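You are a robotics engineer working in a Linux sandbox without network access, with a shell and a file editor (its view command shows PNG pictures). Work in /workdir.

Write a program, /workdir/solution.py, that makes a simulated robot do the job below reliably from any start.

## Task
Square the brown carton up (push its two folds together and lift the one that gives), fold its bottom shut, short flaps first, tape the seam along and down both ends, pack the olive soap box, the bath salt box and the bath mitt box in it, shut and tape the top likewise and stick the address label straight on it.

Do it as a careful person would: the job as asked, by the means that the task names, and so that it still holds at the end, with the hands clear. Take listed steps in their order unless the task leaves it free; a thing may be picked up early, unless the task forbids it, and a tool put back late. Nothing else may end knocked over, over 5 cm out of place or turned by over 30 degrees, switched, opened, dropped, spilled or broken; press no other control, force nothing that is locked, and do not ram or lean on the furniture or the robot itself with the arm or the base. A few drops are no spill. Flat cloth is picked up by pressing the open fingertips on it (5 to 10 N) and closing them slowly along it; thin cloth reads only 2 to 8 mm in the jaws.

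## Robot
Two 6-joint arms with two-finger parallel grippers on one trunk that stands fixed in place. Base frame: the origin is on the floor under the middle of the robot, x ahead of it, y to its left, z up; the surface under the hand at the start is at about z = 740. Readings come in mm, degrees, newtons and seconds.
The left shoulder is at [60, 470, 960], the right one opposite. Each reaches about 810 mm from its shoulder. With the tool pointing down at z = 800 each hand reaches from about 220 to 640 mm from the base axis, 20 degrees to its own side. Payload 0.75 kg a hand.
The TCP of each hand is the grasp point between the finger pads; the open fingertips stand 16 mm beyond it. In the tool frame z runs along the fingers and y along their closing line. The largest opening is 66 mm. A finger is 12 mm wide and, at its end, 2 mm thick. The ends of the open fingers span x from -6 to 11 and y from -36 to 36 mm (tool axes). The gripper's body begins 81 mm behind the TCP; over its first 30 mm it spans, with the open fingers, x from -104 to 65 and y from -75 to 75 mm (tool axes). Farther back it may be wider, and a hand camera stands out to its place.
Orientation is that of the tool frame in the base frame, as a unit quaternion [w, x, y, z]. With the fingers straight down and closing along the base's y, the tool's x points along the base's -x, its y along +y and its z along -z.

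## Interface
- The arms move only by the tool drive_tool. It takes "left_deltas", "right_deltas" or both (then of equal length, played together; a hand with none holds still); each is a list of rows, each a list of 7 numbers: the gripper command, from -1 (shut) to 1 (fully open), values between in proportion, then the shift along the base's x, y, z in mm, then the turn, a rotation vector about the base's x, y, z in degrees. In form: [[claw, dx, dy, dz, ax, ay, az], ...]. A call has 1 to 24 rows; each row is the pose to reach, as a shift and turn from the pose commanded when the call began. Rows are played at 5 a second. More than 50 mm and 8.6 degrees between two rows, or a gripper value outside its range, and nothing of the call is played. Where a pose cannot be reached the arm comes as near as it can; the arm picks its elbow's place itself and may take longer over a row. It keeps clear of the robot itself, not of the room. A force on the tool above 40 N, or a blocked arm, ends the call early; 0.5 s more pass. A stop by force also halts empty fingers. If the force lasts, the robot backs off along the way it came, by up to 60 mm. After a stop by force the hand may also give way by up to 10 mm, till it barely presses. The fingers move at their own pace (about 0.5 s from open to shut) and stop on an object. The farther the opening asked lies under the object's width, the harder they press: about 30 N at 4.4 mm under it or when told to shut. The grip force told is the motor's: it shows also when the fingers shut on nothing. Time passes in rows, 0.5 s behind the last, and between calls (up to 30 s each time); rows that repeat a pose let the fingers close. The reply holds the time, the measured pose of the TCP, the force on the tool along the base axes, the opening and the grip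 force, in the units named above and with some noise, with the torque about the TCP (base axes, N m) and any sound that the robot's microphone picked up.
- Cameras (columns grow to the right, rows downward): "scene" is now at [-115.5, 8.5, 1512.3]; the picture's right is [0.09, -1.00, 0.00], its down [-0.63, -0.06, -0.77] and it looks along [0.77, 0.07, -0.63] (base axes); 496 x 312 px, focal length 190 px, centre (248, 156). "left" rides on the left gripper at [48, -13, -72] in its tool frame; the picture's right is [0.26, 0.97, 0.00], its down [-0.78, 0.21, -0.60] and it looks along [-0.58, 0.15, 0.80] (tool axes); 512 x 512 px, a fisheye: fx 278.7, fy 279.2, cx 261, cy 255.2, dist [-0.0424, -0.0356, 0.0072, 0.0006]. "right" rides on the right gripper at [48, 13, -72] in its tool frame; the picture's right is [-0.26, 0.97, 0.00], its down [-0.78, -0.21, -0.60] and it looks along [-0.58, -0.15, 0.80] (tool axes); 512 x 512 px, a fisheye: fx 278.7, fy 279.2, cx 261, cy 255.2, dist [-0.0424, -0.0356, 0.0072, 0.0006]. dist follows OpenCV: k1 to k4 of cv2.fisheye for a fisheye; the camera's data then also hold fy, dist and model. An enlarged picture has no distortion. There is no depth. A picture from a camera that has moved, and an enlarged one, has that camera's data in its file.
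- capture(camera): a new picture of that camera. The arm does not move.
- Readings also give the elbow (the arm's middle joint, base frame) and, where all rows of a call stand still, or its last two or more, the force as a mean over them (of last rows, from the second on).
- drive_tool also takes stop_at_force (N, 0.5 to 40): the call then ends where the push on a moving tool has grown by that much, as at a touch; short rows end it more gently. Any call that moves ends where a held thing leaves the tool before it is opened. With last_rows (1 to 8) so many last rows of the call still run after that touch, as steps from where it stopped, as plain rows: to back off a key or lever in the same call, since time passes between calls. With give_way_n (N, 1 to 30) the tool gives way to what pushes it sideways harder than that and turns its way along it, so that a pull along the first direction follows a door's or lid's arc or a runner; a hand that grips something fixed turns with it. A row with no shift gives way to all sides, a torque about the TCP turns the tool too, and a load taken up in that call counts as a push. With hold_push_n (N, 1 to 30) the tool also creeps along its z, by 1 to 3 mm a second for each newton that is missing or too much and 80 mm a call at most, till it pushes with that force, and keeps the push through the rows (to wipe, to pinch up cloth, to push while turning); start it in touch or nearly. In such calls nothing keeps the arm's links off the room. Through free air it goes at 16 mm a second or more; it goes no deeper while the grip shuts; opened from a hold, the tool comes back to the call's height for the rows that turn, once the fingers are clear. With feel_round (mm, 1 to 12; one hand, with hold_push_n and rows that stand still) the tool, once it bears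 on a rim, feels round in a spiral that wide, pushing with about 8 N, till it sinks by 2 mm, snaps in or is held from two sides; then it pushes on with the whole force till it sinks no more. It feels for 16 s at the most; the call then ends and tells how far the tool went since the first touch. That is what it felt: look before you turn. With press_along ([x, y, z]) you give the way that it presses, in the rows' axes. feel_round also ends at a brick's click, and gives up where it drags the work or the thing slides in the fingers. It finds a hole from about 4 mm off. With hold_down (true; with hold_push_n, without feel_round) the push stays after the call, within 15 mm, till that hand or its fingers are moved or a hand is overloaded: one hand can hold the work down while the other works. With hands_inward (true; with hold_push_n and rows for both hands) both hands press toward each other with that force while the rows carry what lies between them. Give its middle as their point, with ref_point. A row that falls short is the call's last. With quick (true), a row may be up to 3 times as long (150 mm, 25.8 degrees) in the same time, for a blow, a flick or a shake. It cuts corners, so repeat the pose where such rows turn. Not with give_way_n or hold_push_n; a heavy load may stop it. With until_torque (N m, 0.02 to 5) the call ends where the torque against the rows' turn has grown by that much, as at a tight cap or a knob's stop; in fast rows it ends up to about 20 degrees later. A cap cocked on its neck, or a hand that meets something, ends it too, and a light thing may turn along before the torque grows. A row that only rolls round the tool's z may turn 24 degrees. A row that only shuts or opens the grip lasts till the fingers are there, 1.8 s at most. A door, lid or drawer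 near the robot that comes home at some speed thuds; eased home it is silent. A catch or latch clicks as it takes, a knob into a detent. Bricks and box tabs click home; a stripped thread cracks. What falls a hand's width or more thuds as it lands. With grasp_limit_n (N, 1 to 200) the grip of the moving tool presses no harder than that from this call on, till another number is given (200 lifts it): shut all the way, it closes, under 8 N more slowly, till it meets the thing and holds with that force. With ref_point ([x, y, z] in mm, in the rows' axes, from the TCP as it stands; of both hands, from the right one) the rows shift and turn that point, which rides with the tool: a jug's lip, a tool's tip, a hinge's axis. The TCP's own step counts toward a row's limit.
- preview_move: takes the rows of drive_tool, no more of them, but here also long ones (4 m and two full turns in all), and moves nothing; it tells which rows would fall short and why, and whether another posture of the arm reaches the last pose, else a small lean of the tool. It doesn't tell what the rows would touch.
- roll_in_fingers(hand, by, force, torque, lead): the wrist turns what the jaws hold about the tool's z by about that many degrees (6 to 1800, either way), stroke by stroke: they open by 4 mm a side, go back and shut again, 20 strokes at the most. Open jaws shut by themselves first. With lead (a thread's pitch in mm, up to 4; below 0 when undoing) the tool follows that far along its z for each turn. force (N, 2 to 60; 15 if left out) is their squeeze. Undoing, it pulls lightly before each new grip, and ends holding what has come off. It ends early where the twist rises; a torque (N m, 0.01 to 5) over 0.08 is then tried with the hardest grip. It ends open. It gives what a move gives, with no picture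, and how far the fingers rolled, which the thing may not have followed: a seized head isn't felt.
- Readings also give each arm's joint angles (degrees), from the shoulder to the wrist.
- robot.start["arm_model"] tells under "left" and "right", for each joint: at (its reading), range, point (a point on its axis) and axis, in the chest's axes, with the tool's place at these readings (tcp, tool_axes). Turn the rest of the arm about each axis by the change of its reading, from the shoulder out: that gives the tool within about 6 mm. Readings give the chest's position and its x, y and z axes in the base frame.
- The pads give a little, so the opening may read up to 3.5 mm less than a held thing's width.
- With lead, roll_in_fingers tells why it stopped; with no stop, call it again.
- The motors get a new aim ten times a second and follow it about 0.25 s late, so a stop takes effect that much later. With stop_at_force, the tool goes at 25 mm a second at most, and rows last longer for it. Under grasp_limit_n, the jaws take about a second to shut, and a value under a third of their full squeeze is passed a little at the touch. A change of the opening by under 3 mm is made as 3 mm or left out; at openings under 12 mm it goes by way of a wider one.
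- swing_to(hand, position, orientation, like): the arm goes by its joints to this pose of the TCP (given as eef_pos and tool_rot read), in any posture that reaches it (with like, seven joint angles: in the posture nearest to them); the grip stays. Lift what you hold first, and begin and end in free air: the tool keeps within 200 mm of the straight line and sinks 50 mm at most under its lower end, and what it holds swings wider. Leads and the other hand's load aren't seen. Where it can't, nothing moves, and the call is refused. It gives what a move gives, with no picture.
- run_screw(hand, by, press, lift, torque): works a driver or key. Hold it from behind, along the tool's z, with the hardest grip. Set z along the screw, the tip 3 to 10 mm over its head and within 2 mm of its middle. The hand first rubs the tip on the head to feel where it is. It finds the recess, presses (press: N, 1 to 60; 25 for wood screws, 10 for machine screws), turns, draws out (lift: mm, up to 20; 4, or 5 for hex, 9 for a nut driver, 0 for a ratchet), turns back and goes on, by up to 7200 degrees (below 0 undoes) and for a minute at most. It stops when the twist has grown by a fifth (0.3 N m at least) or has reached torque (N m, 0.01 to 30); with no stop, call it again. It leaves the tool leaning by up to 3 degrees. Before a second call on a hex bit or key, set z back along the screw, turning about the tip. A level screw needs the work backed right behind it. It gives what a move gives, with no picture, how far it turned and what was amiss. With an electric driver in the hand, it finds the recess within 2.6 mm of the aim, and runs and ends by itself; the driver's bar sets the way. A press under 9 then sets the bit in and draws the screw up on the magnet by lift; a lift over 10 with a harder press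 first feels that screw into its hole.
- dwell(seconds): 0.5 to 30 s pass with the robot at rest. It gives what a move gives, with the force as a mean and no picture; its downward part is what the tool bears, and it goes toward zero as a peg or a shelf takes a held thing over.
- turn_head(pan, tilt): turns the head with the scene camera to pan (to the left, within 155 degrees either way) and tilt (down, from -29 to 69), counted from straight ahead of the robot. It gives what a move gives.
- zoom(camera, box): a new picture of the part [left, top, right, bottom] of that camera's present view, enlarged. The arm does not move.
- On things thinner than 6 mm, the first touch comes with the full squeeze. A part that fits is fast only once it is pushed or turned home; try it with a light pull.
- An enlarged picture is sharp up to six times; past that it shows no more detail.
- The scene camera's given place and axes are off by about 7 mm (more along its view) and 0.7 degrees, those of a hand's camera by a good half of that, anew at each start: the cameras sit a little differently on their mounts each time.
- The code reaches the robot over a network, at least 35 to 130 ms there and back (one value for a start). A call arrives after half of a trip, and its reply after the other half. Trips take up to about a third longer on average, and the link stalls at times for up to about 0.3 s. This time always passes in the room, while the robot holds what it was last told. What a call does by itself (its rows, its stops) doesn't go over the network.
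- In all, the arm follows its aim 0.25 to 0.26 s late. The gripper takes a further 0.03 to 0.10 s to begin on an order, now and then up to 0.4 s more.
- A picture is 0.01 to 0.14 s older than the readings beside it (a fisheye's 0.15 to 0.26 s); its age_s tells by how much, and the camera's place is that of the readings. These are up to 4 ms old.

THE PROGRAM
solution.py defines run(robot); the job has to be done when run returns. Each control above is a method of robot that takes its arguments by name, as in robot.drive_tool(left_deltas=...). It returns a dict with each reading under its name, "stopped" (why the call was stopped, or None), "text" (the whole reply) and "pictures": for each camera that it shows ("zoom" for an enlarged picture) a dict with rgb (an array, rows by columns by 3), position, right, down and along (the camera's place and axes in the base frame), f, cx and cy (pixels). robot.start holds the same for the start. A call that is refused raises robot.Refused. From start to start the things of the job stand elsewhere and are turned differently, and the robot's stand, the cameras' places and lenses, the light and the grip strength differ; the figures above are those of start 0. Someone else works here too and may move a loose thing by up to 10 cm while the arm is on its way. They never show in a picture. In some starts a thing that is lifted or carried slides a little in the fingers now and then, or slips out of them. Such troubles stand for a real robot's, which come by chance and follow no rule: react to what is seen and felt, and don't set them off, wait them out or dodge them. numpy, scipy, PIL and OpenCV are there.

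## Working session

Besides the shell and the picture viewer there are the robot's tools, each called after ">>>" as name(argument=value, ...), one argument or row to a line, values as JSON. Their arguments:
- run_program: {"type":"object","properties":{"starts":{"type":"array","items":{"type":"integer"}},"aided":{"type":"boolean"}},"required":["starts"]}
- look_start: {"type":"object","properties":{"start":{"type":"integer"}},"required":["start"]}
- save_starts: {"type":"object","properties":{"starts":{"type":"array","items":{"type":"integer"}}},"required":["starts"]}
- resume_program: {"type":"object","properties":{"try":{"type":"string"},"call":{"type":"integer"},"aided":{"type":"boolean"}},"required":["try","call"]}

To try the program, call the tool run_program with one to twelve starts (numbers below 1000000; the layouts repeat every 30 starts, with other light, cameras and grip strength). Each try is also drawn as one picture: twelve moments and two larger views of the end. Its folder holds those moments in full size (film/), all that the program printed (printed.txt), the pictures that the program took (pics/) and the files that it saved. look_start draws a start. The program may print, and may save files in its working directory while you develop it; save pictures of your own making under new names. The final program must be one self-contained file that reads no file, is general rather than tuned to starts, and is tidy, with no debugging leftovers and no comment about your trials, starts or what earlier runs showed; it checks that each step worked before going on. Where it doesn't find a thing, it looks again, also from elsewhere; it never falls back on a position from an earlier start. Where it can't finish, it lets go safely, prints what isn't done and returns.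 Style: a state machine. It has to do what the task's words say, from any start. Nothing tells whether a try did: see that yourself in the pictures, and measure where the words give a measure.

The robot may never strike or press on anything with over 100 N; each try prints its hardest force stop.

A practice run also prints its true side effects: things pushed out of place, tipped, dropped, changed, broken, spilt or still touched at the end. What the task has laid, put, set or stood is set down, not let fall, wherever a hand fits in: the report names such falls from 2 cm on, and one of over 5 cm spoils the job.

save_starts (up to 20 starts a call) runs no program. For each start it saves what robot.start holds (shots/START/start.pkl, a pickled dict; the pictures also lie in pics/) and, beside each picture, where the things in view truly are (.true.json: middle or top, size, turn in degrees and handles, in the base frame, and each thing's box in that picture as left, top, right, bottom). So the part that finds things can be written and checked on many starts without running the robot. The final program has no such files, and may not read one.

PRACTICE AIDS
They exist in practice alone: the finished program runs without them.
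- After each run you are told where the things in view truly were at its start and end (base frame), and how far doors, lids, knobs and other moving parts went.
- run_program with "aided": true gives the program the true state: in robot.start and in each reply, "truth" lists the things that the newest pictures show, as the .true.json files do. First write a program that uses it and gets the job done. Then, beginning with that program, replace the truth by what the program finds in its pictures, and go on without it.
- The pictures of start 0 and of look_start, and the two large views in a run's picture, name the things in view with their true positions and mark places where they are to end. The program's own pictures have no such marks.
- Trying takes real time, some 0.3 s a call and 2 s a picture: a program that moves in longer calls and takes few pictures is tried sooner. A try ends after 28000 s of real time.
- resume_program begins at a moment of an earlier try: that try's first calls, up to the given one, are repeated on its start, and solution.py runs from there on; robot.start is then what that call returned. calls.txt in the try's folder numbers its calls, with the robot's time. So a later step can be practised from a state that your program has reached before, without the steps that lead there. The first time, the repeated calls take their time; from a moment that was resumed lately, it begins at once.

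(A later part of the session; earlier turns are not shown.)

```bash
cd /workdir; cat src/b_model.py
```

```text
# ---------------------------------------------------------------- the things

LENGTH, WIDTH, HEIGHT, FLAP, CARD = 200.0, 140.0, 96.0, 70.0, 3.5
SEAM = LENGTH + 2 * CARD
FRONT, RIGHT_WALL, BACK, LEFT_WALL = range(4)
BOTTOM, TOP = -1, 1
BACK_BOTTOM = (BACK, BOTTOM)
WORK_HEADING = 150.0


@dataclass
class Carton:
    """Origin: middle of the front wall's inner face. Axes: along it, bottom to top, and inward."""
    origin: np.ndarray
    axes: np.ndarray
    shear: float = 2.0
    flaps: dict = field(default_factory=lambda: {(w, e): 0.0 for w in range(4) for e in (BOTTOM, TOP)})

    def point(self, u, v, w):
        return self.origin + self.axes @ vec(u, v, w)

    @property
    def middle(self):
        return self.point(WIDTH / 2 * cos(self.shear), 0, WIDTH / 2 * sin(self.shear))

    @property
    def lying(self):
        return abs(self.axes[2, 2]) > 0.5

    def wall_frame(self, wall):
        """Middle of a wall's inner face, the vector along it and its outward normal."""
        long, short = self.axes @ vec(LENGTH, 0, 0), self.axes @ vec(cos(self.shear), 0, sin(self.shear)) * WIDTH
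        along, across = ((long, -short), (short, long), (-long, short), (-short, -long))[wall]
        return self.middle + across / 2, along, np.cross(self.axes[:, 1], unit(along))

    def flap_frame(self, flap):
        """Middle of a flap's hinge, the vector along it, the way to its free edge and its outward normal."""
        middle, along, normal = self.wall_frame(flap[0])
        axial, angle = flap[1] * self.axes[:, 1], self.flaps[flap]
        facing = normal * cos(angle) + axial * sin(angle)
        hinge = middle + axial * (HEIGHT / 2 - flap[0] % 2 * CARD) + CARD / 2 * (normal - facing)
        return hinge, along, axial * cos(angle) - normal * sin(angle), facing

    def panels(self):
        """Corners of the inner faces of all walls and flaps, and their outward normals."""
        short = WIDTH * vec(cos(self.shear), 0, sin(self.shear))
        starts = np.array([-LENGTH / 2 * EX, LENGTH / 2 * EX, LENGTH / 2 * EX + short, short - LENGTH / 2 * EX])
        ends = starts[[1, 2, 3, 0]]
        outward = (ends - starts)[:, ::-1] * (1, 0, -1) / vec(LENGTH, WIDTH, LENGTH, WIDTH)[:, None]
        half = (HEIGHT / 2 - vec(0, CARD, 0, CARD))[:, None] * EY
        faces, normals = [[starts - half, ends - half, ends + half, starts + half]], [outward]
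        for end in (BOTTOM, TOP):
            angles = np.radians([[self.flaps[wall, end]] for wall in range(4)])
            normals.append(outward * np.cos(angles) + end * EY * np.sin(angles))
            out = FLAP * (end * EY * np.cos(angles) - outward * np.sin(angles))
            hinge = end * half + CARD / 2 * (outward - normals[-1])
            faces.append([starts + hinge, ends + hinge, ends + hinge + out, starts + hinge + out])
        return self.origin + np.hstack(faces).swapaxes(0, 1) @ self.axes.T, np.vstack(normals) @ self.axes.T

    def with_flaps(self, angles):
        return replace(self, flaps={**self.flaps, **angles})

    def moved(self, spot, angle):
        """The same carton, slid to spot and turned by angle."""
        spin = turn(EZ, angle)
        return replace(self, origin=np.append(spot[:2], self.middle[2]) + spin @ (self.origin - self.middle), axes=spin @ self.axes)

    def is_near(self, other, distance, angle):
        return norm(self.middle - other.middle) < distance and norm(turn_between(self.axes, other.axes)) < angle

    def standing(self, spot, direction, bottom_up):
        u, v = -heading(direction), -EZ if bottom_up else EZ
        moved = replace(self, origin=np.zeros(3), axes=np.column_stack([u, v, np.cross(u, v)]))
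        height = HEIGHT / 2 + (FLAP + 1 if bottom_up else CARD / 2)
        return replace(moved, origin=vec(spot[0], spot[1], TABLE + height) - moved.middle)


@dataclass(frozen=True)
class BoxKind:
    """Its length, thickness and height; its place along the carton; the hand's tilts that fit in there."""
    name: str
    colour: str
    size: tuple
    slot: float
    tilts: tuple


BOARD = (180, 220, 8)
BOX_FACES = np.array([(1, 3, 7, 5), (0, 1, 3, 2), (4, 5, 7, 6), (0, 1, 5, 4), (2, 3, 7, 6)])
BOXES = (BoxKind("olive soap box", "green", (85, 36, 56), -2, ((3, 0), (6, 3), (8, 6))),
         BoxKind("bath salt box", "pink", (70, 42, 66), 48, ((3, 10), (5, 15), (8, 20))),
         BoxKind("bath mitt box", "blue", (100, 30, 62), -50, ((3, -10), (3, -5), (3, 0), (8, 0))))


@dataclass
class Box:
    kind: BoxKind
    top: np.ndarray
    yaw: float

    @property
    def corners(self):
        signs = np.array([(i, j, k) for i in (-0.5, 0.5) for j in (-0.5, 0.5) for k in (-1, 0)])
        return self.top + signs * self.kind.size @ turn(EZ, self.yaw).T


LABEL_LENGTH, LABEL_WIDTH, LABEL_PINCH, FEEDER_Z = 90.0, 60.0, 13.0, TABLE + 75


@dataclass
class Label:
    """Along points from the end that is pinched to the other one."""
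    middle: np.ndarray
    along: np.ndarray

    @property
    def corners(self):
        across = np.cross(EZ, self.along)
        return np.array([self.middle + (i * LABEL_LENGTH * self.along + j * LABEL_WIDTH * across) / 2
                         for i, j in ((-1, -1), (1, -1), (1, 1), (-1, 1))])

    def pinched(self, grasp):
        pitch, aside, roll = grasp
        rot = tool(bearing(self.along), 90 - pitch, roll)
        return tip_at(self.middle - (LABEL_LENGTH / 2 - LABEL_PINCH) * self.along, turn(rot[:, 1] * np.sign(rot[2, 1]), aside) @ rot)


GUN_WEIGHT, ROLLER_RADIUS, GUN_TILT, GUN_LYING_Z = 5.0, 12.5, 30.0, TABLE + 29
ROLLER, GUN_MASS_CENTRE, GUN_GRASP = vec(137, -51, 0), vec(15, -5, 0), vec(-54, -18, -21)
GUN_NOSE, ROLL, ROLL_RADIUS = vec(144, -58, -29), vec(35, 8, 0), 52.5


def cylinder(middle, radius, half_length):
    return np.array([middle + radius * heading(a) + end * half_length * EZ for a in range(0, 360, 18) for end in (-1, 1)])


HANDLE_SHAPE = np.array([(x + math.copysign(dx, x + 94), -18 + y * dy, z * dz) for x in (-152, -28) for y in (-1, 1) for z in (-1, 1)
                         for dx, dy, dz in ((3, 8, 12), (0, 11, 12), (0, 8, 15))])
HUB_SHAPE, ROLL_SHAPE = cylinder(ROLL + 25 * EZ, 37, 0.5), cylinder(ROLL, ROLL_RADIUS, 24)
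ROLLER_FRONT = np.array([ROLLER + ROLLER_RADIUS * heading(angle) + z * EZ for angle in (-110, -90, -70, -50) for z in (-24, 24)])


@dataclass
class Gun:
    """Axes: from handle to nose, from roller to blade, and upward as it lies. Once held, also the tool's pose in these."""
    origin: np.ndarray
    axes: np.ndarray
    hand_pos: np.ndarray = None
    hand_rot: np.ndarray = None
    pivot: float = 0.0

    def aim(self, roller, axes, force=(0, 0, 0), borne=1.0):
        """Aim that carries the gun with its roller at a point, where it exerts force."""
        lever = axes @ (ROLLER - self.hand_pos)
        load = wrench(borne * GUN_WEIGHT * EZ, axes @ (GUN_MASS_CENTRE - self.hand_pos)) + wrench(np.asarray(force, float), lever)
        return Aim(roller - lever, axes @ self.hand_rot, SHUT, load)

    def hanging(self, roller, run, lean, force=(0, 0, 0)):
        """The same with the nose down and the handle leaning ahead along run. A turn in the jaws is made good only in part."""
        nose, up = -sin(lean) * run - cos(lean) * EZ, np.cross(EZ, run)
        return self.aim(roller, np.column_stack([nose, np.cross(up, nose), up]) @ turn(EY, 0.3 * self.pivot), force)

    def pose(self, pos, rot):
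        """Origin and axes of the gun that a hand in this pose holds."""
        axes = rot @ self.hand_rot.T
        return pos - axes @ self.hand_pos, axes

    def pivoted(self, angle):
        """The same gun, turned in the jaws about their closing line."""
        return replace(self, hand_rot=turn(EY, -angle) @ self.hand_rot, pivot=self.pivot + angle)

    def tipped(self, angle, height=0.0):
        """Aim with the gun tipped up on its nose, where it lies: so its weight does not twist it in the jaws."""
        axes = turn(EZ, -0.65 * angle) @ turn(self.axes @ heading(55), angle) @ self.axes
        nose = self.origin + self.axes @ GUN_NOSE + height * EZ
        return self.aim(nose + axes @ (ROLLER - GUN_NOSE), axes, (0, 0, 0 if height else -2))


def outline(middle, yaw, size):
    """Points round a level rectangle."""
    steps = np.linspace(-0.5, 0.5, 15)
    edges = np.array([point for end in (-0.5, 0.5) for step in steps for point in ((end, step), (step, end))])
    return middle + (edges * size[:2]) @ turn(EZ, yaw)[:, :2].T


@dataclass
class Lane:
    """The free part of the table: x of its front and back, the least x for pinning a flap, and what bounds it on either side."""
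    front: float
    back: float
    pin: float
    gun: Gun
    boxes: list

    @property
    def gun_side(self):
        return (self.gun.origin + self.gun.axes @ ROLL)[1] + ROLL_RADIUS

    @property
    def box_side(self):
        return min(box.corners[:, 1].min() for box in self.boxes)

    @property
    def board(self):
        """Points round the board that the boxes stand on."""
        return outline(np.mean([box.top for box in self.boxes], axis=0), self.boxes[0].yaw, BOARD)

    @property
    def nearest(self):
        """Least x of a lying carton's middle that leaves room for a hand in front of it."""
        return max(self.front + 142, self.pin + 114)

    def room(self, aims):
        """How near to the boxes and the tape gun a hand's body comes at these aims."""
        points = np.vstack([aim.pos + HAND_CORNERS @ aim.rot.T for aim in aims])
        gaps = [np.abs((points - box.top) @ turn(EZ, box.yaw)) - vec(*box.kind.size[:2], 0) / 2 for box in self.boxes]
        for gap, box in zip(gaps, self.boxes):
            gap[:, 2] = points[:, 2] - box.top[2]
        local = (points - self.gun.origin) @ self.gun.axes
        gaps += [np.abs(local - (-94, -18, 0)) - (59, 11, 15),
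                 np.column_stack([np.hypot(*(local - ROLL)[:, :2].T) - ROLL_RADIUS, local[:, 2] - 29])]
        return min(gap.max(axis=1).min() for gap in gaps)

    def flat_place(self, carton):
        """Where the flat carton lies free, with room for a finger beside its right fold; None if it does so now."""
        gun = self.gun
        roll = gun.origin + (ROLL + ROLL_RADIUS * np.array([heading(a) for a in range(0, 360, 10)])) @ gun.axes.T
        handle = outline(gun.origin + gun.axes @ vec(-94, -18, 0), bearing(gun.axes[:, 0]), (118, 22))
        things = np.vstack([self.board, roll, handle])

        def cost(place):
            x, y, yaw = place
            local = (things - (x, y, 0)) @ turn(EZ, yaw)
            beyond = np.abs(local[:, :2] - (WIDTH / 2, 0)) - ((LENGTH + WIDTH) / 2, HEIGHT / 2 + FLAP)
            finger = np.hypot(local[:, 0] - LENGTH / 2 - WIDTH - 18, local[:, 1] + 34).min()
            far = x + HEIGHT / 2 + FLAP + max(-100 * cos(yaw), 240 * cos(yaw))
            lacking = vec(14 - beyond.max(axis=1).min(), 42 - finger, far + 8 - self.back, self.nearest - x - 60 * cos(yaw))
            return np.sum(np.maximum(lacking, 0) ** 2 * (1, 1, 6, 1)) + ((x - self.nearest) / 4) ** 2 + ((yaw + 90) / 1.5) ** 2 + ((y - 40) / 25) ** 2

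        x, y, yaw = min(itertools.product(range(410, 496, 6), range(-60, 280, 6), (-98, -94, -90, -86, -82)), key=cost)
        if cost((*carton.origin[:2], bearing(carton.axes[:, 0]))) > cost((x, y, yaw)) + 45:
            return Carton(vec(x, y, TABLE + CARD), turn(EZ, yaw))

    def squaring_place(self):
        low, high = self.gun_side + 205, self.box_side - 215
        x = min(self.nearest, self.back - 124)
        return vec(x, np.clip(0, low, high) if low < high else (low + high) / 2, TABLE + CARD)

    def standing_place(self, wish, leftmost):
        """A spot for the standing carton and the heading of its seam."""
        x = max(360, self.front + 86)
        y = max(min(wish - (x - 360) / 2, leftmost), self.gun.origin[1] + 192)
        return vec(x, y, TABLE), WORK_HEADING + 0.06 * max(y, 0)

    def taping_place(self):
        return self.standing_place(-5, self.box_side - 220)

    def turning_places(self):
        spot, _ = self.taping_place()
        changes = sorted(itertools.product((0, 15, 30, -15), (0, -12, 12, -24, 24, -36), (0, 9, -9, 18)), key=norm)
        return [(vec(max(spot[0], 385) + dx, spot[1] + dy, TABLE), 162.0 + angle) for dx, dy, angle in changes]

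    def packing_place(self):
        return self.standing_place(25, self.board[:, 1].min() - 122)
```

```bash
cd /workdir; sed -n 470,840p src/c_job.py
```

```text
        self.carry_by_flap(self.flap_toward(across), goal, 2)
        self.stand_back(goal)
        return "place_carton"

    # ------------------------------------------------------------ shutting

    def on_flap(self, flap, angle, radius, rot, shift):
        """Aim with the shut fingertips on a flap's outside, when it is folded by angle."""
        bent = self.carton.with_flaps({flap: angle})
        hinge, _, out, normal = bent.flap_frame(flap)
        force = crease_force(angle - self.carton.flaps[flap], radius)
        corner = 5 * abs(rot[:, 0] @ normal) + 2 * abs(rot[:, 1] @ normal)
        return tip_at(hinge + radius * out + (CARD + corner) * normal + shift, rot, -force * normal, SHUT)

    @property
    def seam(self):
        """Middle of the shut flaps' outside, the way that the tape runs, and the way across it to the far flap."""
        u = self.carton.axes[:, 0]
        run = u * np.sign(u @ heading(WORK_HEADING))
        return self.carton.middle + (HEIGHT + CARD) / 2 * EZ, run, np.cross(run, EZ)

    @property
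    def long_flaps(self):
        return (FRONT, self.end), (BACK, self.end)

    @property
    def short_flaps(self):
        return (LEFT_WALL, self.end), (RIGHT_WALL, self.end)

    def flap_toward(self, direction):
        return max(((wall, self.end) for wall in range(4)), key=lambda flap: self.carton.wall_frame(flap[0])[2] @ direction)

    def short_fold(self, flap, goal, radii, leans, sideways, roll):
        """The hand turns sideways less as it goes down, to keep its body off the near flap's corner."""
        inward = -self.carton.wall_frame(flap[0])[2]
        return [self.on_flap(flap, angle, np.interp(angle, (30, 70, 95), radii), rolled(rot, roll), -6 * self.seam[2])
                for angle in np.linspace(-16, goal, 12)
                for rot in [tool_leaning(inward, np.interp(angle, (-10, 35, 70), leans), np.interp(angle, (-16, 60), sideways))]]

    def fold_short_flaps(self):
        """Both at once, so that the pushes cancel."""
        rig, left, right = self.rig, self.left, self.right
        _, run, _ = self.seam
        pushes = (self.short_fold(self.flap_toward(-run), 106, (54, 39, 26), leans, (sideways - 7, sideways), -90)
                  for sideways in range(-14, -39, -2) for leans in ((42, 56, 62), (30, 54, 62)))
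        routes = {left: choose(left, (self.short_fold(self.flap_toward(run), 116, (54, 48, 46), (32, 32, 24), (sideways, sideways), roll)
                                      for roll in (180, 195, 210) for sideways in (0, -8, -16))),
                  right: choose(right, (route for route in pushes if self.lane.room(route) > 4), easy=48)}
        for arm, route in routes.items():
            self.hover(arm, route[0], 70)
        self.confirm_carton()
        rig.move({arm: route[0] for arm, route in routes.items()})
        rig.move({arm: route[1:6] for arm, route in routes.items()}, step=7)
        print("  short", right.lag @ run, -left.lag @ run)
        if (right.lag - left.lag) @ run > 35:
            rig.move({arm: [route[0], Aim(route[0].pos + 50 * EZ)] for arm, route in routes.items()}, step=12)
            self.stand_back(self.carton)
            return "spread_long_flaps"
        rig.move({arm: route[6:] for arm, route in routes.items()}, step=7)
        print("  shortz", right.lag[2], left.lag[2])
        note(self, "shorts")
        if not -20 < right.lag[2] < 10:
            raise Trouble("a short flap has not come down")
        self.carton = self.eye.glimpse(self.carton.with_flaps(dict.fromkeys(self.short_flaps, 110.0)))
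        return "hand_over"

    def spread_long_flaps(self):
        """A long flap that leans inward bars the short ones: bend both outward."""
        rig, (_, _, across) = self.rig, self.seam
        flaps = {self.left: self.flap_toward(across), self.right: self.flap_toward(-across)}

        def route(flap, lean, sideways):
            rest, inward = min(self.carton.flaps[flap], 0), -self.carton.wall_frame(flap[0])[2]
            rot = rolled(tool_leaning(inward, lean, sideways), -90)

            def beside(angle, push, height):
                hinge, _, out, _ = self.carton.with_flaps({flap: angle}).flap_frame(flap)
                return tip_at(hinge + FLAP * out + (9 + lean / 3) * inward + height * EZ, rot, -push * inward, SHUT)

            return [beside(rest + 14, 0, 25), beside(rest + 14, 0, -14), beside(rest, 0, -14), beside(rest - 17, 3, -14),
                    beside(rest + 6, 0, -14), beside(rest + 6, 0, 45)]

        routes = {arm: choose(arm, (route(flap, lean, sideways) for lean in (15, 22, 29) for sideways in (0, 10, 20, -10))) for arm, flap in flaps.items()}
        for arm, aims in routes.items():
            self.arrive(arm, aims[0], 50)
        rig.settle(*rig.arms, tolerance=2)
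        rig.move({arm: aims[1:4] for arm, aims in routes.items()}, step=5, pause=2)
        note(self, "spread")
        rig.move({arm: aims[4:] for arm, aims in routes.items()}, step=12)
        self.stand_back(self.carton.with_flaps({flap: min(self.carton.flaps[flap], -3.0) for flap in self.long_flaps}))
        return "place_carton"

    def hand_over(self):
        """The open left hand takes both short flaps over, with a finger on each."""
        rig, left, right = self.rig, self.left, self.right
        _, run, _ = self.seam
        near, far = self.flap_toward(run), self.flap_toward(-run)

        def holding(lean):
            top, run, across = self.seam
            rot = rolled(tool_leaning(-run, lean, -4), 180)
            low = top + 36 * across - 5 * run - 19 * EZ
            return [tip_at(low + 23 * run + 70 * EZ, rot, grip=OPEN), tip_at(low + 23 * run + 4 * EZ, rot), tip_at(low, rot)]

        hold = choose(left, (holding(lean) for lean in (10, 13, 16, 19, 22, 26)), beside=(right, right.planned))
        rig.go(right, Aim(load=wrench(-9.5 * EZ)))
        rig.relax(left)
        note(self, "folded")
        rig.go(left, Aim(left.aim.pos + 55 * EZ + 10 * run), hold[0], step=14)
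        before, self.carton = self.carton, self.eye.glimpse(self.carton.with_flaps({near: 68.0}))
        hold = [replace(aim, pos=aim.pos + self.carton.middle - before.middle) for aim in hold]
        rig.go(left, hold[0])
        rig.settle(left, tolerance=2)
        rig.go(left, *hold[1:], step=8)
        note(self, "over")
        rig.relax(right)
        self.withdraw(right, 75, 85)
        note(self, "held")
        self.carton = self.eye.glimpse(self.carton.with_flaps({near: 104.0, far: 96.0}))
        return "fold_near_flap"

    def fold_near_flap(self):
        """The right fingertips press on the flap's edge, which keeps the carton on its feet, and lead it round."""
        rig, left, right = self.rig, self.left, self.right
        top, run, across = self.seam
        flap = self.flap_toward(-across)
        rest = self.carton.flaps[flap]
        outward = (6, 9, 2, -3, 13)[(self.attempt - 1) % 5]

        def pose(angle, sideways, aside, clear=0.0):
            hinge, _, out, normal = self.carton.with_flaps({flap: angle}).flap_frame(flap)
            rot = rolled(tool_leaning(across, np.interp(angle, (0, 45, 80), (15, 25, 42)), sideways), -90)
            radius, squeeze = np.interp(angle, (45, 80), (FLAP + 1, 46)), np.interp(angle, (45, 70), (5, 0))
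            point = hinge + (radius + clear) * out + np.interp(angle, (0, 45, 60), (outward, 4, 7)) * normal - aside * run
            force = -squeeze * out - crease_force(angle - rest, radius) * normal
            return tip_at(point, rot, force * (clear == 0), SHUT)

        fold = choose(right, ([pose(rest, sideways, aside, 16), pose(rest, sideways, aside, 0.1),
                               *(pose(angle, sideways, aside) for angle in np.linspace(rest, 89, 10))]
                              for aside in (55, 65, 75, 85) for sideways in (20, 28, 12, 36)), beside=(left, left.planned))
        self.arrive(right, fold[0], 60)
        rig.settle(right)
        rig.go(right, *fold[1:3], step=5, pause=1)
        print("  edge", right.lag)
        on_edge = right.lag[2] < 3
        if on_edge:
            rig.go(right, *fold[3:7], step=5)
            print("  half", right.lag)
        if not on_edge or right.lag[2] > 5.5:
            rig.go(right, replace(fold[0], pos=np.append(right.pos[:2], fold[0].pos[2] + 10)), Aim(fold[0].pos + 40 * EZ), step=12)
            self.carton = self.eye.glimpse(self.carton, flap)
            return "fold_near_flap"
        if right.lag[2] < -10:
            rig.go(right, *fold[5:1:-1], fold[0], step=8)
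            raise Trouble("the long flap is caught on a short one")
        rig.go(right, *fold[7:], step=5, pause=1)
        rig.press(right, -15 * EZ)
        print("  near", right.tip[2] - top[2])
        if abs(right.tip[2] - top[2] - 3) > 10:
            raise Trouble("the long flap has not come down")
        self.carton = self.carton.with_flaps({flap: 88.0, **dict.fromkeys(self.short_flaps, 90.0)})
        if not is_parked(left):
            self.withdraw(left, 80, 50)
            self.park(left)
        self.carton = self.eye.glimpse(self.carton, self.flap_toward(across))
        return "fold_far_flap"

    def fold_far_flap(self):
        """The right hand holds the carton by the shut flap while the left one pushes the last flap over."""
        rig, left, right = self.rig, self.left, self.right
        _, run, across = self.seam
        flap = self.flap_toward(across)
        rest = self.carton.flaps[flap]

        def pose(angle, sideways, shift):
            rot = rolled(tool_leaning(-across, np.interp(angle, (-50, 30), (78, 45)), sideways), -90)
            return self.on_flap(flap, angle, np.interp(angle, (0, 60), (60, 52)), rot, shift * run)

        fold = choose(left, ([pose(angle, sideways, shift) for angle in (rest - 18, *np.linspace(rest, 89, 12))]
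                                      for shift in (-15, 10, 35) for sideways in (15, 25, 35)), beside=(right, right.planned))
        self.arrive(left, replace(fold[0], pos=fold[0].pos - 45 * fold[0].rot[:, 2]), 90)
        rig.go(left, fold[0])
        braced = [Aim(load=right.aim.load - wrench(0.5 * (aim.load[:3] @ across) * across)) for aim in fold]
        rig.move({left: fold[1:], right: braced[1:]}, step=6, pause=2)
        for force in (11, 15, 19):
            rig.go(left, tip_at(fold[-1].pos + TIP * fold[-1].rot[:, 2], fold[-1].rot, -force * EZ), pause=2)
            if left.lag[2] > -5:
                break
        note(self, "shut")
        rig.wait(8)
        rig.relax(left, right)
        rig.move({arm: Aim(arm.aim.pos + 25 * EZ - 70 * arm.aim.rot[:, 2]) for arm in rig.arms}, step=14)
        self.stand_back(self.carton.with_flaps(dict.fromkeys(self.long_flaps, 50.0)), *self.long_flaps)
        if min(self.carton.flaps[flap] for flap in self.long_flaps) < LEAST_FOLD:
            raise Trouble("a long flap is not folded")
        return "take_gun"

    # ------------------------------------------------------------ taping

    def take_gun(self):
        rig, right = self.rig, self.right
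        self.tick(f"fold the {END_NAMES[self.end]} shut")
        self.review = "review_taping"
        self.gun = gun = self.eye.gun()
        if norm(gun.origin - self.lane.gun.origin) > 40:
            self.lane.gun = gun
        self.roller_trim = np.zeros(3)
        grasp = tip_at(gun.origin + gun.axes @ GUN_GRASP, gun.axes @ tool(0, GUN_TILT, 180), grip=jaws(50))
        self.arrive(right, replace(grasp, pos=grasp.pos - 55 * grasp.rot[:, 2]), 70)
        rig.settle(right, tolerance=1.5)
        seen = self.eye.gun()
        if norm(seen.origin - gun.origin) > 12:
            raise Trouble("the tape gun is not where it was")
        rig.go(right, grasp, step=10)
        rig.grip(right, SHUT)
        if not 16 < right.width < 26:
            raise Trouble("the tape gun's handle is not between the fingers")
        self.held = "gun", [right]
        gun.hand_pos, gun.hand_rot = gun.axes.T @ (right.pos - gun.origin), gun.axes.T @ right.rot
        rig.go(right, *(gun.tipped(angle) for angle in np.linspace(5, 65, 7)), step=14, swivel=5)
        rig.go(right, gun.tipped(65, 25), self.gun_lifted(), step=20)
        rig.go(right, self.gun_ready())
        self.follow_pivot()
        if abs(self.gun.pivot) > MOST_PIVOT:
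            raise Trouble("the tape gun has turned in the jaws")
        return "hold_flaps"

    def follow_pivot(self):
        """See by how much more the gun has turned in the jaws, and reckon with that from now on."""
        note_gun(self)
        pivot = self.eye.gun_pivot(self.gun, self.right)
        self.gun = self.gun.pivoted(pivot)
        return pivot

    def clear_gun(self):
        """Lift the gun off the carton, wherever it is there, and bring it back before the first end."""
        rig, right = self.rig, self.right
        top, run, _ = self.seam
        origin, axes = self.gun.pose(right.pos, right.rot)
        along = (origin + axes @ ROLLER - top) @ run + SEAM / 2
        self.roller_trim = np.zeros(3)
        if along > SEAM - 20:
            rig.go(right, self.roller_at(SEAM + 60, 0, 30), self.roller_at(SEAM + 60, 60, 0), step=10)
        if along > -5:
            rig.go(right, self.roller_at(min(along, SEAM - 60), 60, -20), step=12)
        if along > -45:
            rig.go(right, self.gun_ready(), step=20)

    def gun_lifted(self):
        aim = self.gun.tipped(65, 110)
        homeward = unit((self.right.shoulder - aim.pos) * (1, 1, 0))
        return choose(self.right, ([replace(aim, pos=aim.pos + inward * homeward)] for inward in (0, 15, 30, 45)), easy=64)[0]

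    def hold_flaps(self):
        """The left hand presses both long flaps flat, with a finger on each."""
        rig, left = self.rig, self.left
        top, run, across = self.seam
        spot = top + 45 * run + 2 * across
        above, flat = choose(left, ([tip_at(spot + 75 * EZ, rot, grip=OPEN), tip_at(spot + 2 * EZ, rot, -12 * EZ)]
                                             for lean in (30, 24, 36) for roll in (0, 180)
                                             for rot in [rolled(tool_leaning(-run, lean, closing=across), roll)]))
        self.arrive(left, above, 50)
        rig.settle(left, tolerance=2)
        self.confirm_carton()
        rig.go(left, flat, step=9, pause=2)
        self.carton = self.eye.glimpse(self.carton.with_flaps(dict.fromkeys(self.long_flaps, 90.0)))
        return "tape_first_end"

    def roller_at(self, along, height, lean, onward=0.0, down=0.0):
        """Aim with the roller's axle along the seam from its first end and above it, pushing onward and down."""
        top, run, _ = self.seam
        return self.gun.hanging(top + (along - SEAM / 2) * run + height * EZ + self.roller_trim, run, lean, onward * run - down * EZ)

    @property
    def roller_lag(self):
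        (aimed, aimed_axes), (origin, axes) = (self.gun.pose(hand.pos, hand.rot) for hand in (self.right.aim, self.right))
        return aimed - origin + (aimed_axes - axes) @ ROLLER

    def gun_ready(self):
        ready = self.roller_at(-60, 25, 5)
        return replace(ready, pos=ready.pos - 30 * self.seam[2])

    def stick_on_wall(self, along, heights, lean, push):
        """Roll a short way on an end wall, harder each time, till tape is heard to come off; returns that push, or None."""
        rig, right, at = self.rig, self.right, self.roller_at
        for harder in np.sign(push) * vec(0, 2, 4):
            rips = rig.rips
            rig.go(right, at(along, heights[0], lean), at(along, heights[0], lean, push + harder), step=5, pause=2)
            rig.go(right, at(along, heights[1], lean, push + harder), step=3)
            if rig.rips > rips:
                return push + harder
            rig.go(right, *(at(along - 18 * np.sign(push), height, lean) for height in heights[::-1]), step=10)

    def tape_first_end(self):
        """Press the tape on the end wall, roll it up the wall and lead it over the edge."""
        rig, right, at = self.rig, self.right, self.roller_at
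        wall, above = -ROLLER_RADIUS, ROLLER_RADIUS + 13
        self.roller_trim = -WALL_DRIFT * self.seam[2]
        rig.go(right, at(wall - 30, -TAPE_END, 3), step=12)
        rig.settle(right, tolerance=2)
        push = self.stick_on_wall(wall, (-TAPE_END, -24), 3, 6)
        if not push:
            raise Trouble("the tape does not stick")
        rig.go(right, at(wall, -3, 3, push), step=3)
        landing = 16 + 4 * min(self.attempt, 3)
        rig.go(right, at(wall, 7, 3, 2), at(wall + 2, above, 0), at(landing, above, -3), step=5, pause=1)
        self.follow_pivot()
        for _ in range(2):
            for _ in range(2):
                rig.go(right, at(landing, above, -3), step=5, pause=1)
                miss = self.roller_lag - self.roller_trim
                print("  miss", miss)
                if norm(miss) < 4:
                    break
                self.roller_trim = np.clip(self.roller_trim + miss, -15, 15)
            rig.go(right, at(landing, ROLLER_RADIUS, -3), at(landing, ROLLER_RADIUS, -3, 1.5, TAPE_PRESS), step=4.5, pause=2)
            if abs(self.follow_pivot()) < 3:
                break
        print("  landed", (self.roller_lag - self.roller_trim) @ self.seam[1], rig.rips)
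        sunk = self.roller_lag[2] - self.roller_trim[2]
        print("  sunk", sunk)
        if sunk > 12:
            rig.go(right, at(wall - 30, 0, 0), step=10)
            raise Trouble("the roller has not come onto the flaps")
        self.roller_trim[2] = np.clip(-sunk, -8, 8)
        rig.go(right, at(85, ROLLER_RADIUS, -8, 1, TAPE_PRESS), step=4.5)
        note_gun(self)
        return "tape_seam"

    def tape_seam(self):
        """The left hand makes way and the roller runs on. Under both loads the upturned carton would sway on its flaps."""
        rig, left, right, at = self.rig, self.left, self.right, self.roller_at
        top, run, across = self.seam
        rig.relax(left)
        rig.shift(left, 20 * EZ - 50 * left.aim.rot[:, 2], step=10)
        spot = top + 48 * across - 5 * run
        above, flat = choose(left, ([tip_at(spot + 25 * EZ, rot, grip=OPEN), tip_at(spot + 3 * EZ, rot, -12 * EZ)]
                                    for lean in (60, 55, 50) for sideways in (0, 10, 20)
                                    for rot in [rolled(tool_leaning(-across, lean, sideways), 90)]))
        rig.go(left, Aim(left.aim.pos + 60 * across + 20 * run), replace(above, pos=above.pos + 40 * across), above)
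        rig.settle(left, tolerance=2)
        for along in np.arange(SEAM - 50, SEAM + 5, 6):
            rig.go(right, at(along, ROLLER_RADIUS, -8, 1, TAPE_PRESS), step=4, pause=1)
            if along - (self.roller_lag - self.roller_trim) @ run + PRYING * max(right.width - HANDLE, 0) > SEAM - 24:
                break
        note_gun(self)
        rig.go(left, replace(flat, load=NO_LOAD), step=6)
        rig.move({left: flat, right: at(SEAM - 18, ROLLER_RADIUS + 2, -8)}, pause=2)
        self.roller_trim = -WALL_DRIFT * across
        self.follow_pivot()
        self.carton = self.eye.glimpse(self.carton)
        return "tape_last_end"

    def tape_last_end(self):
        """Lead the tape over the edge and roll it down the end wall."""
        rig, right, at = self.rig, self.right, self.roller_at
        wall = SEAM + ROLLER_RADIUS + 6
        lean = max((67, 64, 61, 58), key=lambda lean: min(right.least_bend([at(wall + 18, -5, lean), at(wall + 18, -24, lean), at(wall, -52, lean, -7)]), 58))
        rig.go(right, at(wall, ROLLER_RADIUS + 2, -5), at(wall + 14, 8, 30), at(wall + 18, -5, lean), step=10, swivel=4)
        rig.go(right, at(wall + 18, -22, lean), step=4)
        if push := self.stick_on_wall(wall, (-22, -40), lean, -7):
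            rig.go(right, at(wall, -54, lean, push), step=2.5, pause=1)
        note_gun(self)
        return "cut_tape"

    def cut_tape(self):
        rig, right, at = self.rig, self.right, self.roller_at
        wall = SEAM + ROLLER_RADIUS
        rig.go(right, at(wall + 28, -TAPE_END - 5, 54), at(wall + 45, -TAPE_END, 30), at(wall + 50, 60, 0), step=10)
        rig.go(right, at(SEAM - 60, 60, -20), self.gun_ready(), step=20)
        self.follow_pivot()
```

```bash
cd /workdir; sed -n 840,1135p src/c_job.py
```

```text
        self.follow_pivot()
        return "return_gun"

    def lay_gun_down(self):
        """Where it lay at first. With its nose on the table, the gun is turned back in the jaws."""
        rig, right = self.rig, self.right
        self.gun = gun = replace(self.gun, origin=self.lane.gun.origin, axes=self.lane.gun.axes)
        rig.go(right, self.gun_lifted(), step=20)
        rig.go(right, gun.tipped(65, 25), gun.tipped(65), step=10)
        rig.go(right, *(gun.pivoted(gun.pivot * (angle / 65 - 1)).tipped(angle) for angle in np.linspace(60, 0, 7)), step=12, swivel=5)
        rig.relax(right)
        rig.grip(right, jaws(50))
        self.held = None
        rig.shift(right, -60 * right.aim.rot[:, 2], step=14)
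        rig.shift(right, 60 * EZ)

    def return_gun(self):
        self.rig.relax(self.left)
        self.rig.shift(self.left, 40 * EZ - 50 * self.left.aim.rot[:, 2], step=14)
        self.lay_gun_down()
        self.stand_back(self.carton)
        return "check_tape"

    def check_tape(self):
        """The seam and the near end are judged by sight; the far end, which is hidden, was judged by ear."""
        task = f"tape the {END_NAMES[self.end]}"
        if not self.eye.is_taped(*self.seam):
            if self.attempt < 4:
                return "review_taping"
            self.doubtful.append(task)
        self.tick(task)
        self.review = "review_turn" if self.end == BOTTOM else "take_label"
        return "turn_over" if self.end == BOTTOM else "take_label"

    # ------------------------------------------------------------ packing

    def turn_over(self):
        """Both hands squeeze the long walls near the open end, lift the carton and roll it over between them."""
        rig, carton = self.rig, self.carton
        _, run, across = self.seam
        start, high = carton.middle - SQUEEZE_OFFSET * EZ, TABLE + 170

        def route(inward, spot, swing, roll):
            def pose(share, height, clear=0.0, force=SQUEEZE, dip=8):
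                toward = turn(EZ, share * swing) @ inward
                rot = rolled(tool_along(cos(dip) * toward - sin(dip) * EZ, np.cross(EZ, toward)), (share - 0.5) * roll * (inward @ across))
                centre = np.append((start + share * (spot - start))[:2], height)
                return tip_at(centre - toward * (WIDTH / 2 + CARD + clear), rot, force * toward, SHUT)

            up, down, low, steep = start[2], TABLE + HEIGHT / 2 + SQUEEZE_OFFSET + 8, 13, 26
            return [pose(0, up + 90, 28, 0, steep), pose(0, up, 18, 0, steep), pose(0, up, 0, 0, low), pose(0, up, dip=low),
                    pose(0, up + 20, dip=low), *(pose(share, high) for share in np.linspace(0, 1, 16)),
                    pose(1, down + 14, dip=low), pose(1, down, dip=low), pose(1, down, 0, 0, low),
                    pose(1, down + 5, 20, 0, steep), pose(1, down + 110, 28, 0, steep)]

        def plans():
            for least_room in (18, 10, 2):
                for (spot, direction), roll in itertools.product(self.lane.turning_places(), (180, -180)):
                    swing = wrap(direction - bearing(run), 180)
                    routes = {self.left: route(-across, spot, swing, roll), self.right: route(across, spot, swing, roll)}
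                    if min(self.lane.room(aims[-4:-1]) for aims in routes.values()) > least_room:
                        signs = {arm: next((sign for sign in (1, -1) if arm.least_bend(aims, sign) > LEAST_BEND), 0)
                                 for arm, aims in routes.items()}
                        if all(signs.values()):
                            yield spot, swing, routes, signs
            raise Trouble("the carton cannot be turned over where it stands")

        spot, swing, routes, signs = next(plans())
        print("  turn to", spot, swing + bearing(run), [round(self.lane.room(aims[1:4])) for aims in routes.values()], [round(self.lane.room(aims[-4:-1])) for aims in routes.values()])
        for arm, aims in routes.items():
            rig.swing(arm, aims[0], signs[arm])
        self.confirm_carton()

        def part(first, last, **options):
            rig.move({arm: aims[first:last] for arm, aims in routes.items()}, **options)

        part(1, 2, step=16)
        rig.settle(*rig.arms, tolerance=2)
        part(2, 4, step=5, pause=1)
        self.held = "carton", rig.arms
        for first, last, step, swivel in ((4, 6, 10, 3), (6, 13, 14, 6), (13, -4, 14, 6)):
            part(first, last, step=step, swivel=swivel)
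            note(self, "turning")
            print("  span", norm(self.left.tip - self.right.tip))
            if norm(self.left.tip - self.right.tip) < WIDTH - 12:
                self.held = None
                raise Trouble("the carton is not between the hands")
        part(-4, -2, step=4, pause=1)
        self.held = None
        part(-2, None, step=14)
        self.end = TOP
        self.stand_back(carton.standing(spot, bearing(run) + swing, bottom_up=False))
        return "place_carton"

    def over_slot(self, z, aside, pitch, bank):
        """Aim with the next box above its place in the carton, or aside from that toward the near flap."""
        _, run, across = self.seam
        point = self.carton.middle - self.boxes_left[0].slot * run - aside * across
        return tip_at(np.append(point[:2], z), pitched(-across, pitch, bank, -run), BOX_WEIGHT * EZ)

    def over_rim(self):
        """Aims with the next box beside the carton and above it, at a height that clears the flaps."""
        top, _, across = self.seam
        z = top[2] + FLAP + self.boxes_left[0].size[2] + 5
        high, = choose(self.left, ([self.over_slot(z, 16 - pitch / 2, pitch, bank)] for pitch, bank in CARRY_TILTS))
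        return replace(high, pos=high.pos + 150 * across), high

    def take_box(self):
        """Take the next box by its top, so that the hand need not go down between the flaps."""
        rig, left = self.rig, self.left
        box = self.eye.box(self.boxes_left[0])
        length, thickness, _ = box.kind.size
        outward = unit((box.top - left.shoulder) * (1, 1, 0))
        along = heading(box.yaw) * np.sign(heading(box.yaw) @ outward)
        spot = box.top - GRIP_DEPTH * EZ + (length - 55) / 3 * along
        above, grasp = choose(left, ([tip_at(spot + 45 * EZ, rot, grip=OPEN), tip_at(spot, rot)]
                                     for pitch, bank in PICK_TILTS for rot in [pitched(along, pitch, bank, outward)]))
        beside, _ = self.over_rim()
        self.arrive(left, above, 60)
        if norm(self.eye.box(box.kind).top - box.top) > 9:
            raise Trouble(f"the {box.kind.name} is not where it was")
        rig.go(left, grasp, step=10)
        rig.settle(left, tolerance=2)
        rig.grip(left, SHUT, grasp_limit_n=BOX_SQUEEZE)
        if not thickness - 5 < left.width < thickness + 4:
            rig.grip(left, OPEN)
            raise Trouble(f"the {box.kind.name} is not between the fingers")
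        free, lifted = (tip_at(spot + offset, grasp.rot, BOX_WEIGHT * EZ) for offset in (20 * EZ, 85 * EZ - 25 * outward))
        midway = (lifted.pos + beside.pos) / 2 + 25 * EZ
        midway = Aim(midway, tool(bearing(midway - left.shoulder), 20))
        self.held, self.way_back = ("box", [left]), [free, grasp]
        rig.go(left, free, step=8)
        rig.go(left, lifted, step=22)
        self.way_back = [midway, lifted, free, grasp]
        rig.go(left, midway, beside, step=22)
        return "set_box_in"

    def set_box_in(self):
        rig, left, kind = self.rig, self.left, self.boxes_left[0]
        length, thickness, height = kind.size
        self.carton = self.eye.glimpse(self.carton)
        self.confirm_carton()
        beside, high = self.over_rim()
        aside = 18 + 2 * self.attempt + (100 - length) / 6
        low, = choose(left, ([self.over_slot(self.seam[0][2] + 5, aside, pitch, bank)] for pitch, bank in kind.tilts), easy=50)
        floor = TABLE + 2 * CARD + height - GRIP_DEPTH
        rig.go(left, high, step=22)
        rig.settle(left, tolerance=3)
        self.way_back = [beside, *self.way_back[-4:]]
        rig.go(left, low, step=10, swivel=3)
        rig.settle(left, tolerance=2)
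        while left.aim.pos[2] + TIP > floor - 5 and left.lag[2] > -6:
            rig.shift(left, -7 * EZ, step=3.5)
        note_box(self, kind)
        print("  set down", left.tip[2] - floor, left.width)
        if left.tip[2] > floor + 28 or left.width < thickness - 8:
            raise Trouble(f"the {kind.name} has not come to stand in the carton")
        rig.relax(left)
        rig.grip(left, jaws(thickness + 12), grasp_limit_n=200)
        self.held = None
        rig.go(left, *(replace(aim, load=NO_LOAD) for aim in (low, high, beside)), step=16, swivel=4)
        note_box(self, kind)
        self.tick(f"pack the {kind.name}")
        self.stand_back(self.carton)
        return "place_carton"

    # ------------------------------------------------------------ labelling

    def label_place(self):
        """Where the label belongs: on the near flap, along the seam."""
        top, run, across = self.seam
        return Label(top - (WIDTH / 4 + 1) * across + np.clip(top[0] - 380, -28, 28) * run, -run)

    def label_pin(self, joints):
        """Aims of the left hand above the label's far end and on it, when the right arm has these joint angles."""
        _, run, across = self.seam
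        place = self.label_place()
        spot = place.middle + 22 * place.along + 8 * across
        return choose(self.left, ([tip_at(spot + 40 * EZ, rot, grip=jaws(24)), tip_at(spot + 2 * EZ, rot, -6 * EZ)]
                                  for lean in (45, 35, 52, 58, 64) for sideways in (0, -7, -13, 7, -19)
                                  for rot in [tool_leaning(-across, lean, sideways, closing=run)]), beside=(self.right, joints))

    def take_label(self):
        """Pinch the end that stands out from the feeder and draw the label off."""
        rig, right = self.rig, self.right
        label, place = self.eye.label(), self.label_place()

        def taking(grasp):
            pinch, back = label.pinched(grasp), -label.along
            steep = label.pinched((min(grasp[0] + 22, 65), *grasp[1:])).rot
            return [Aim(pinch.pos + 28 * back + 6 * EZ, pinch.rot, jaws(22), NO_LOAD), Aim(pinch.pos), Aim(pinch.pos + 30 * back + 10 * EZ),
                    Aim(pinch.pos + 72 * back + 45 * EZ), Aim(pinch.pos + 65 * back + 110 * EZ, steep), Aim(pinch.pos + 30 * back + 165 * EZ)]

        def laying(grasp):
            laid = place.pinched(grasp)
            return [replace(laid, pos=laid.pos + 90 * EZ), laid, Aim(laid.pos - 25 * place.along + 8 * EZ)]

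        def easiest(route, aside, roll, sign):
            options = [(pitch, aside, roll) for pitch in LABEL_PITCHES]
            return max(((min(right.least_bend(route(grasp), sign), EASY_BEND), grasp, sign) for grasp in options), key=lambda o: o[0])

        def worth(plan):
            """Turning the wrist over on the way with the label counts against a plan."""
            (bend, _, sign), (bend_laid, _, sign_laid) = plan
            return min(bend, bend_laid) - 12 * (sign != sign_laid)

        def works(plan):
            (bend, _, _), (bend_laid, grasp, sign) = plan
            laid = place.pinched(grasp)
            with suppress(Trouble):
                return min(bend, bend_laid) > LEAST_BEND and self.label_pin(right.solve(laid.pos, laid.rot, flex_sign=sign))

        plans = [plan for aside in LABEL_ASIDES for roll in (90, -90)
                 for plan in itertools.product(*([easiest(route, aside, roll, sign) for sign in (1, -1)] for route in (taking, laying)))]
        plan = next(filter(works, sorted(plans, key=worth, reverse=True)), None)
        if plan is None:
            raise Trouble("the label is out of reach")
        (_, grasp, sign), (_, self.label_grasp, self.label_sign) = plan
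        print("  plan", plan)
        before, pinch, *off = taking(grasp)
        rig.swing(right, replace(before, pos=before.pos + 70 * EZ), sign)
        rig.go(right, before)
        rig.settle(right, tolerance=1.5)
        if norm(self.eye.label(least_share=0.4).middle - label.middle) > 8:
            raise Trouble("the label is not where it was")
        rig.go(right, pinch, step=8)
        rig.settle(right, tolerance=1.5)
        rig.grip(right, SHUT)
        note_label(self)
        rig.go(right, *off[:2], step=6)
        rig.go(right, *off[2:], step=16)
        note_label(self)
        if self.eye.still_shows(label):
            raise Trouble("the label has not come with the fingers")
        self.review = "lay_label"
        return "lay_label"

    def lay_label(self):
        rig, right = self.rig, self.right
        self.carton = self.eye.carton(self.carton)
        place = self.label_place()
        laid = place.pinched(self.label_grasp)
        rig.swing(right, replace(laid, pos=laid.pos + 90 * EZ), self.label_sign)
        rig.settle(right, tolerance=1.5)
        self.confirm_carton()
        self.held, self.review = ("label", [right]), "smooth_label"
        rig.go(right, Aim(laid.pos + 45 * EZ + 8 * place.along), step=8)
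        rig.go(right, Aim(laid.pos + 25 * EZ + 3 * place.along), Aim(laid.pos + 6 * EZ), step=4)
        note_label(self)
        return "press_label"

    def press_label(self):
        """The left hand pins the far end while the right one lets go."""
        rig, left, right = self.rig, self.left, self.right
        place, (above, on) = self.label_place(), self.label_pin(right.planned)
        self.arrive(left, above, 50)
        rig.go(left, on, step=6, pause=1)
        note_label(self)
        rig.grip(right, jaws(10))
        self.held = None
        rig.shift(right, -25 * place.along + 3 * EZ, step=3)
        note_label(self)
        rig.shift(right, 70 * EZ)
        rig.go(left, replace(above, load=NO_LOAD))
        self.stand_back(self.carton)
        return "smooth_label"

    def smooth_label(self):
        """Dab the label down where it has come to lie."""
        rig, right = self.rig, self.right
        place = self.eye.stuck_label(self.label_place())
        spots = [place.middle + along * place.along for along in (-36, -12, 12, 36)]
        closing = np.cross(EZ, place.along)
        dabs = choose(right, ([tip_at(spot + height * EZ, rot, -force * EZ, jaws(30)) for spot in spots for height, force in ((14, 0), (1, 7), (14, 0))]
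                              for tilt, roll in ((0, 0), (0, 180), (6, 0)) for rot in [rolled(tool_leaning(closing, tilt), roll)]))
        self.arrive(right, dabs[0], 60)
        rig.go(right, *dabs, step=7)
        self.withdraw(right, 50, 30)
        self.stand_back(self.carton)
        note_label(self)
        return "check_label"

    def check_label(self):
        place = self.label_place()
        askew = wrap(bearing(self.eye.stuck_label(place).along) - bearing(place.along), 180)
        print("  askew", askew)
        if abs(askew) < 8:
            self.tick("stick the label on")
        return "give_up" if self.doubtful + self.to_do else None


def run(robot):
    job = Job(robot)
    while job.state:
        job.step()
```

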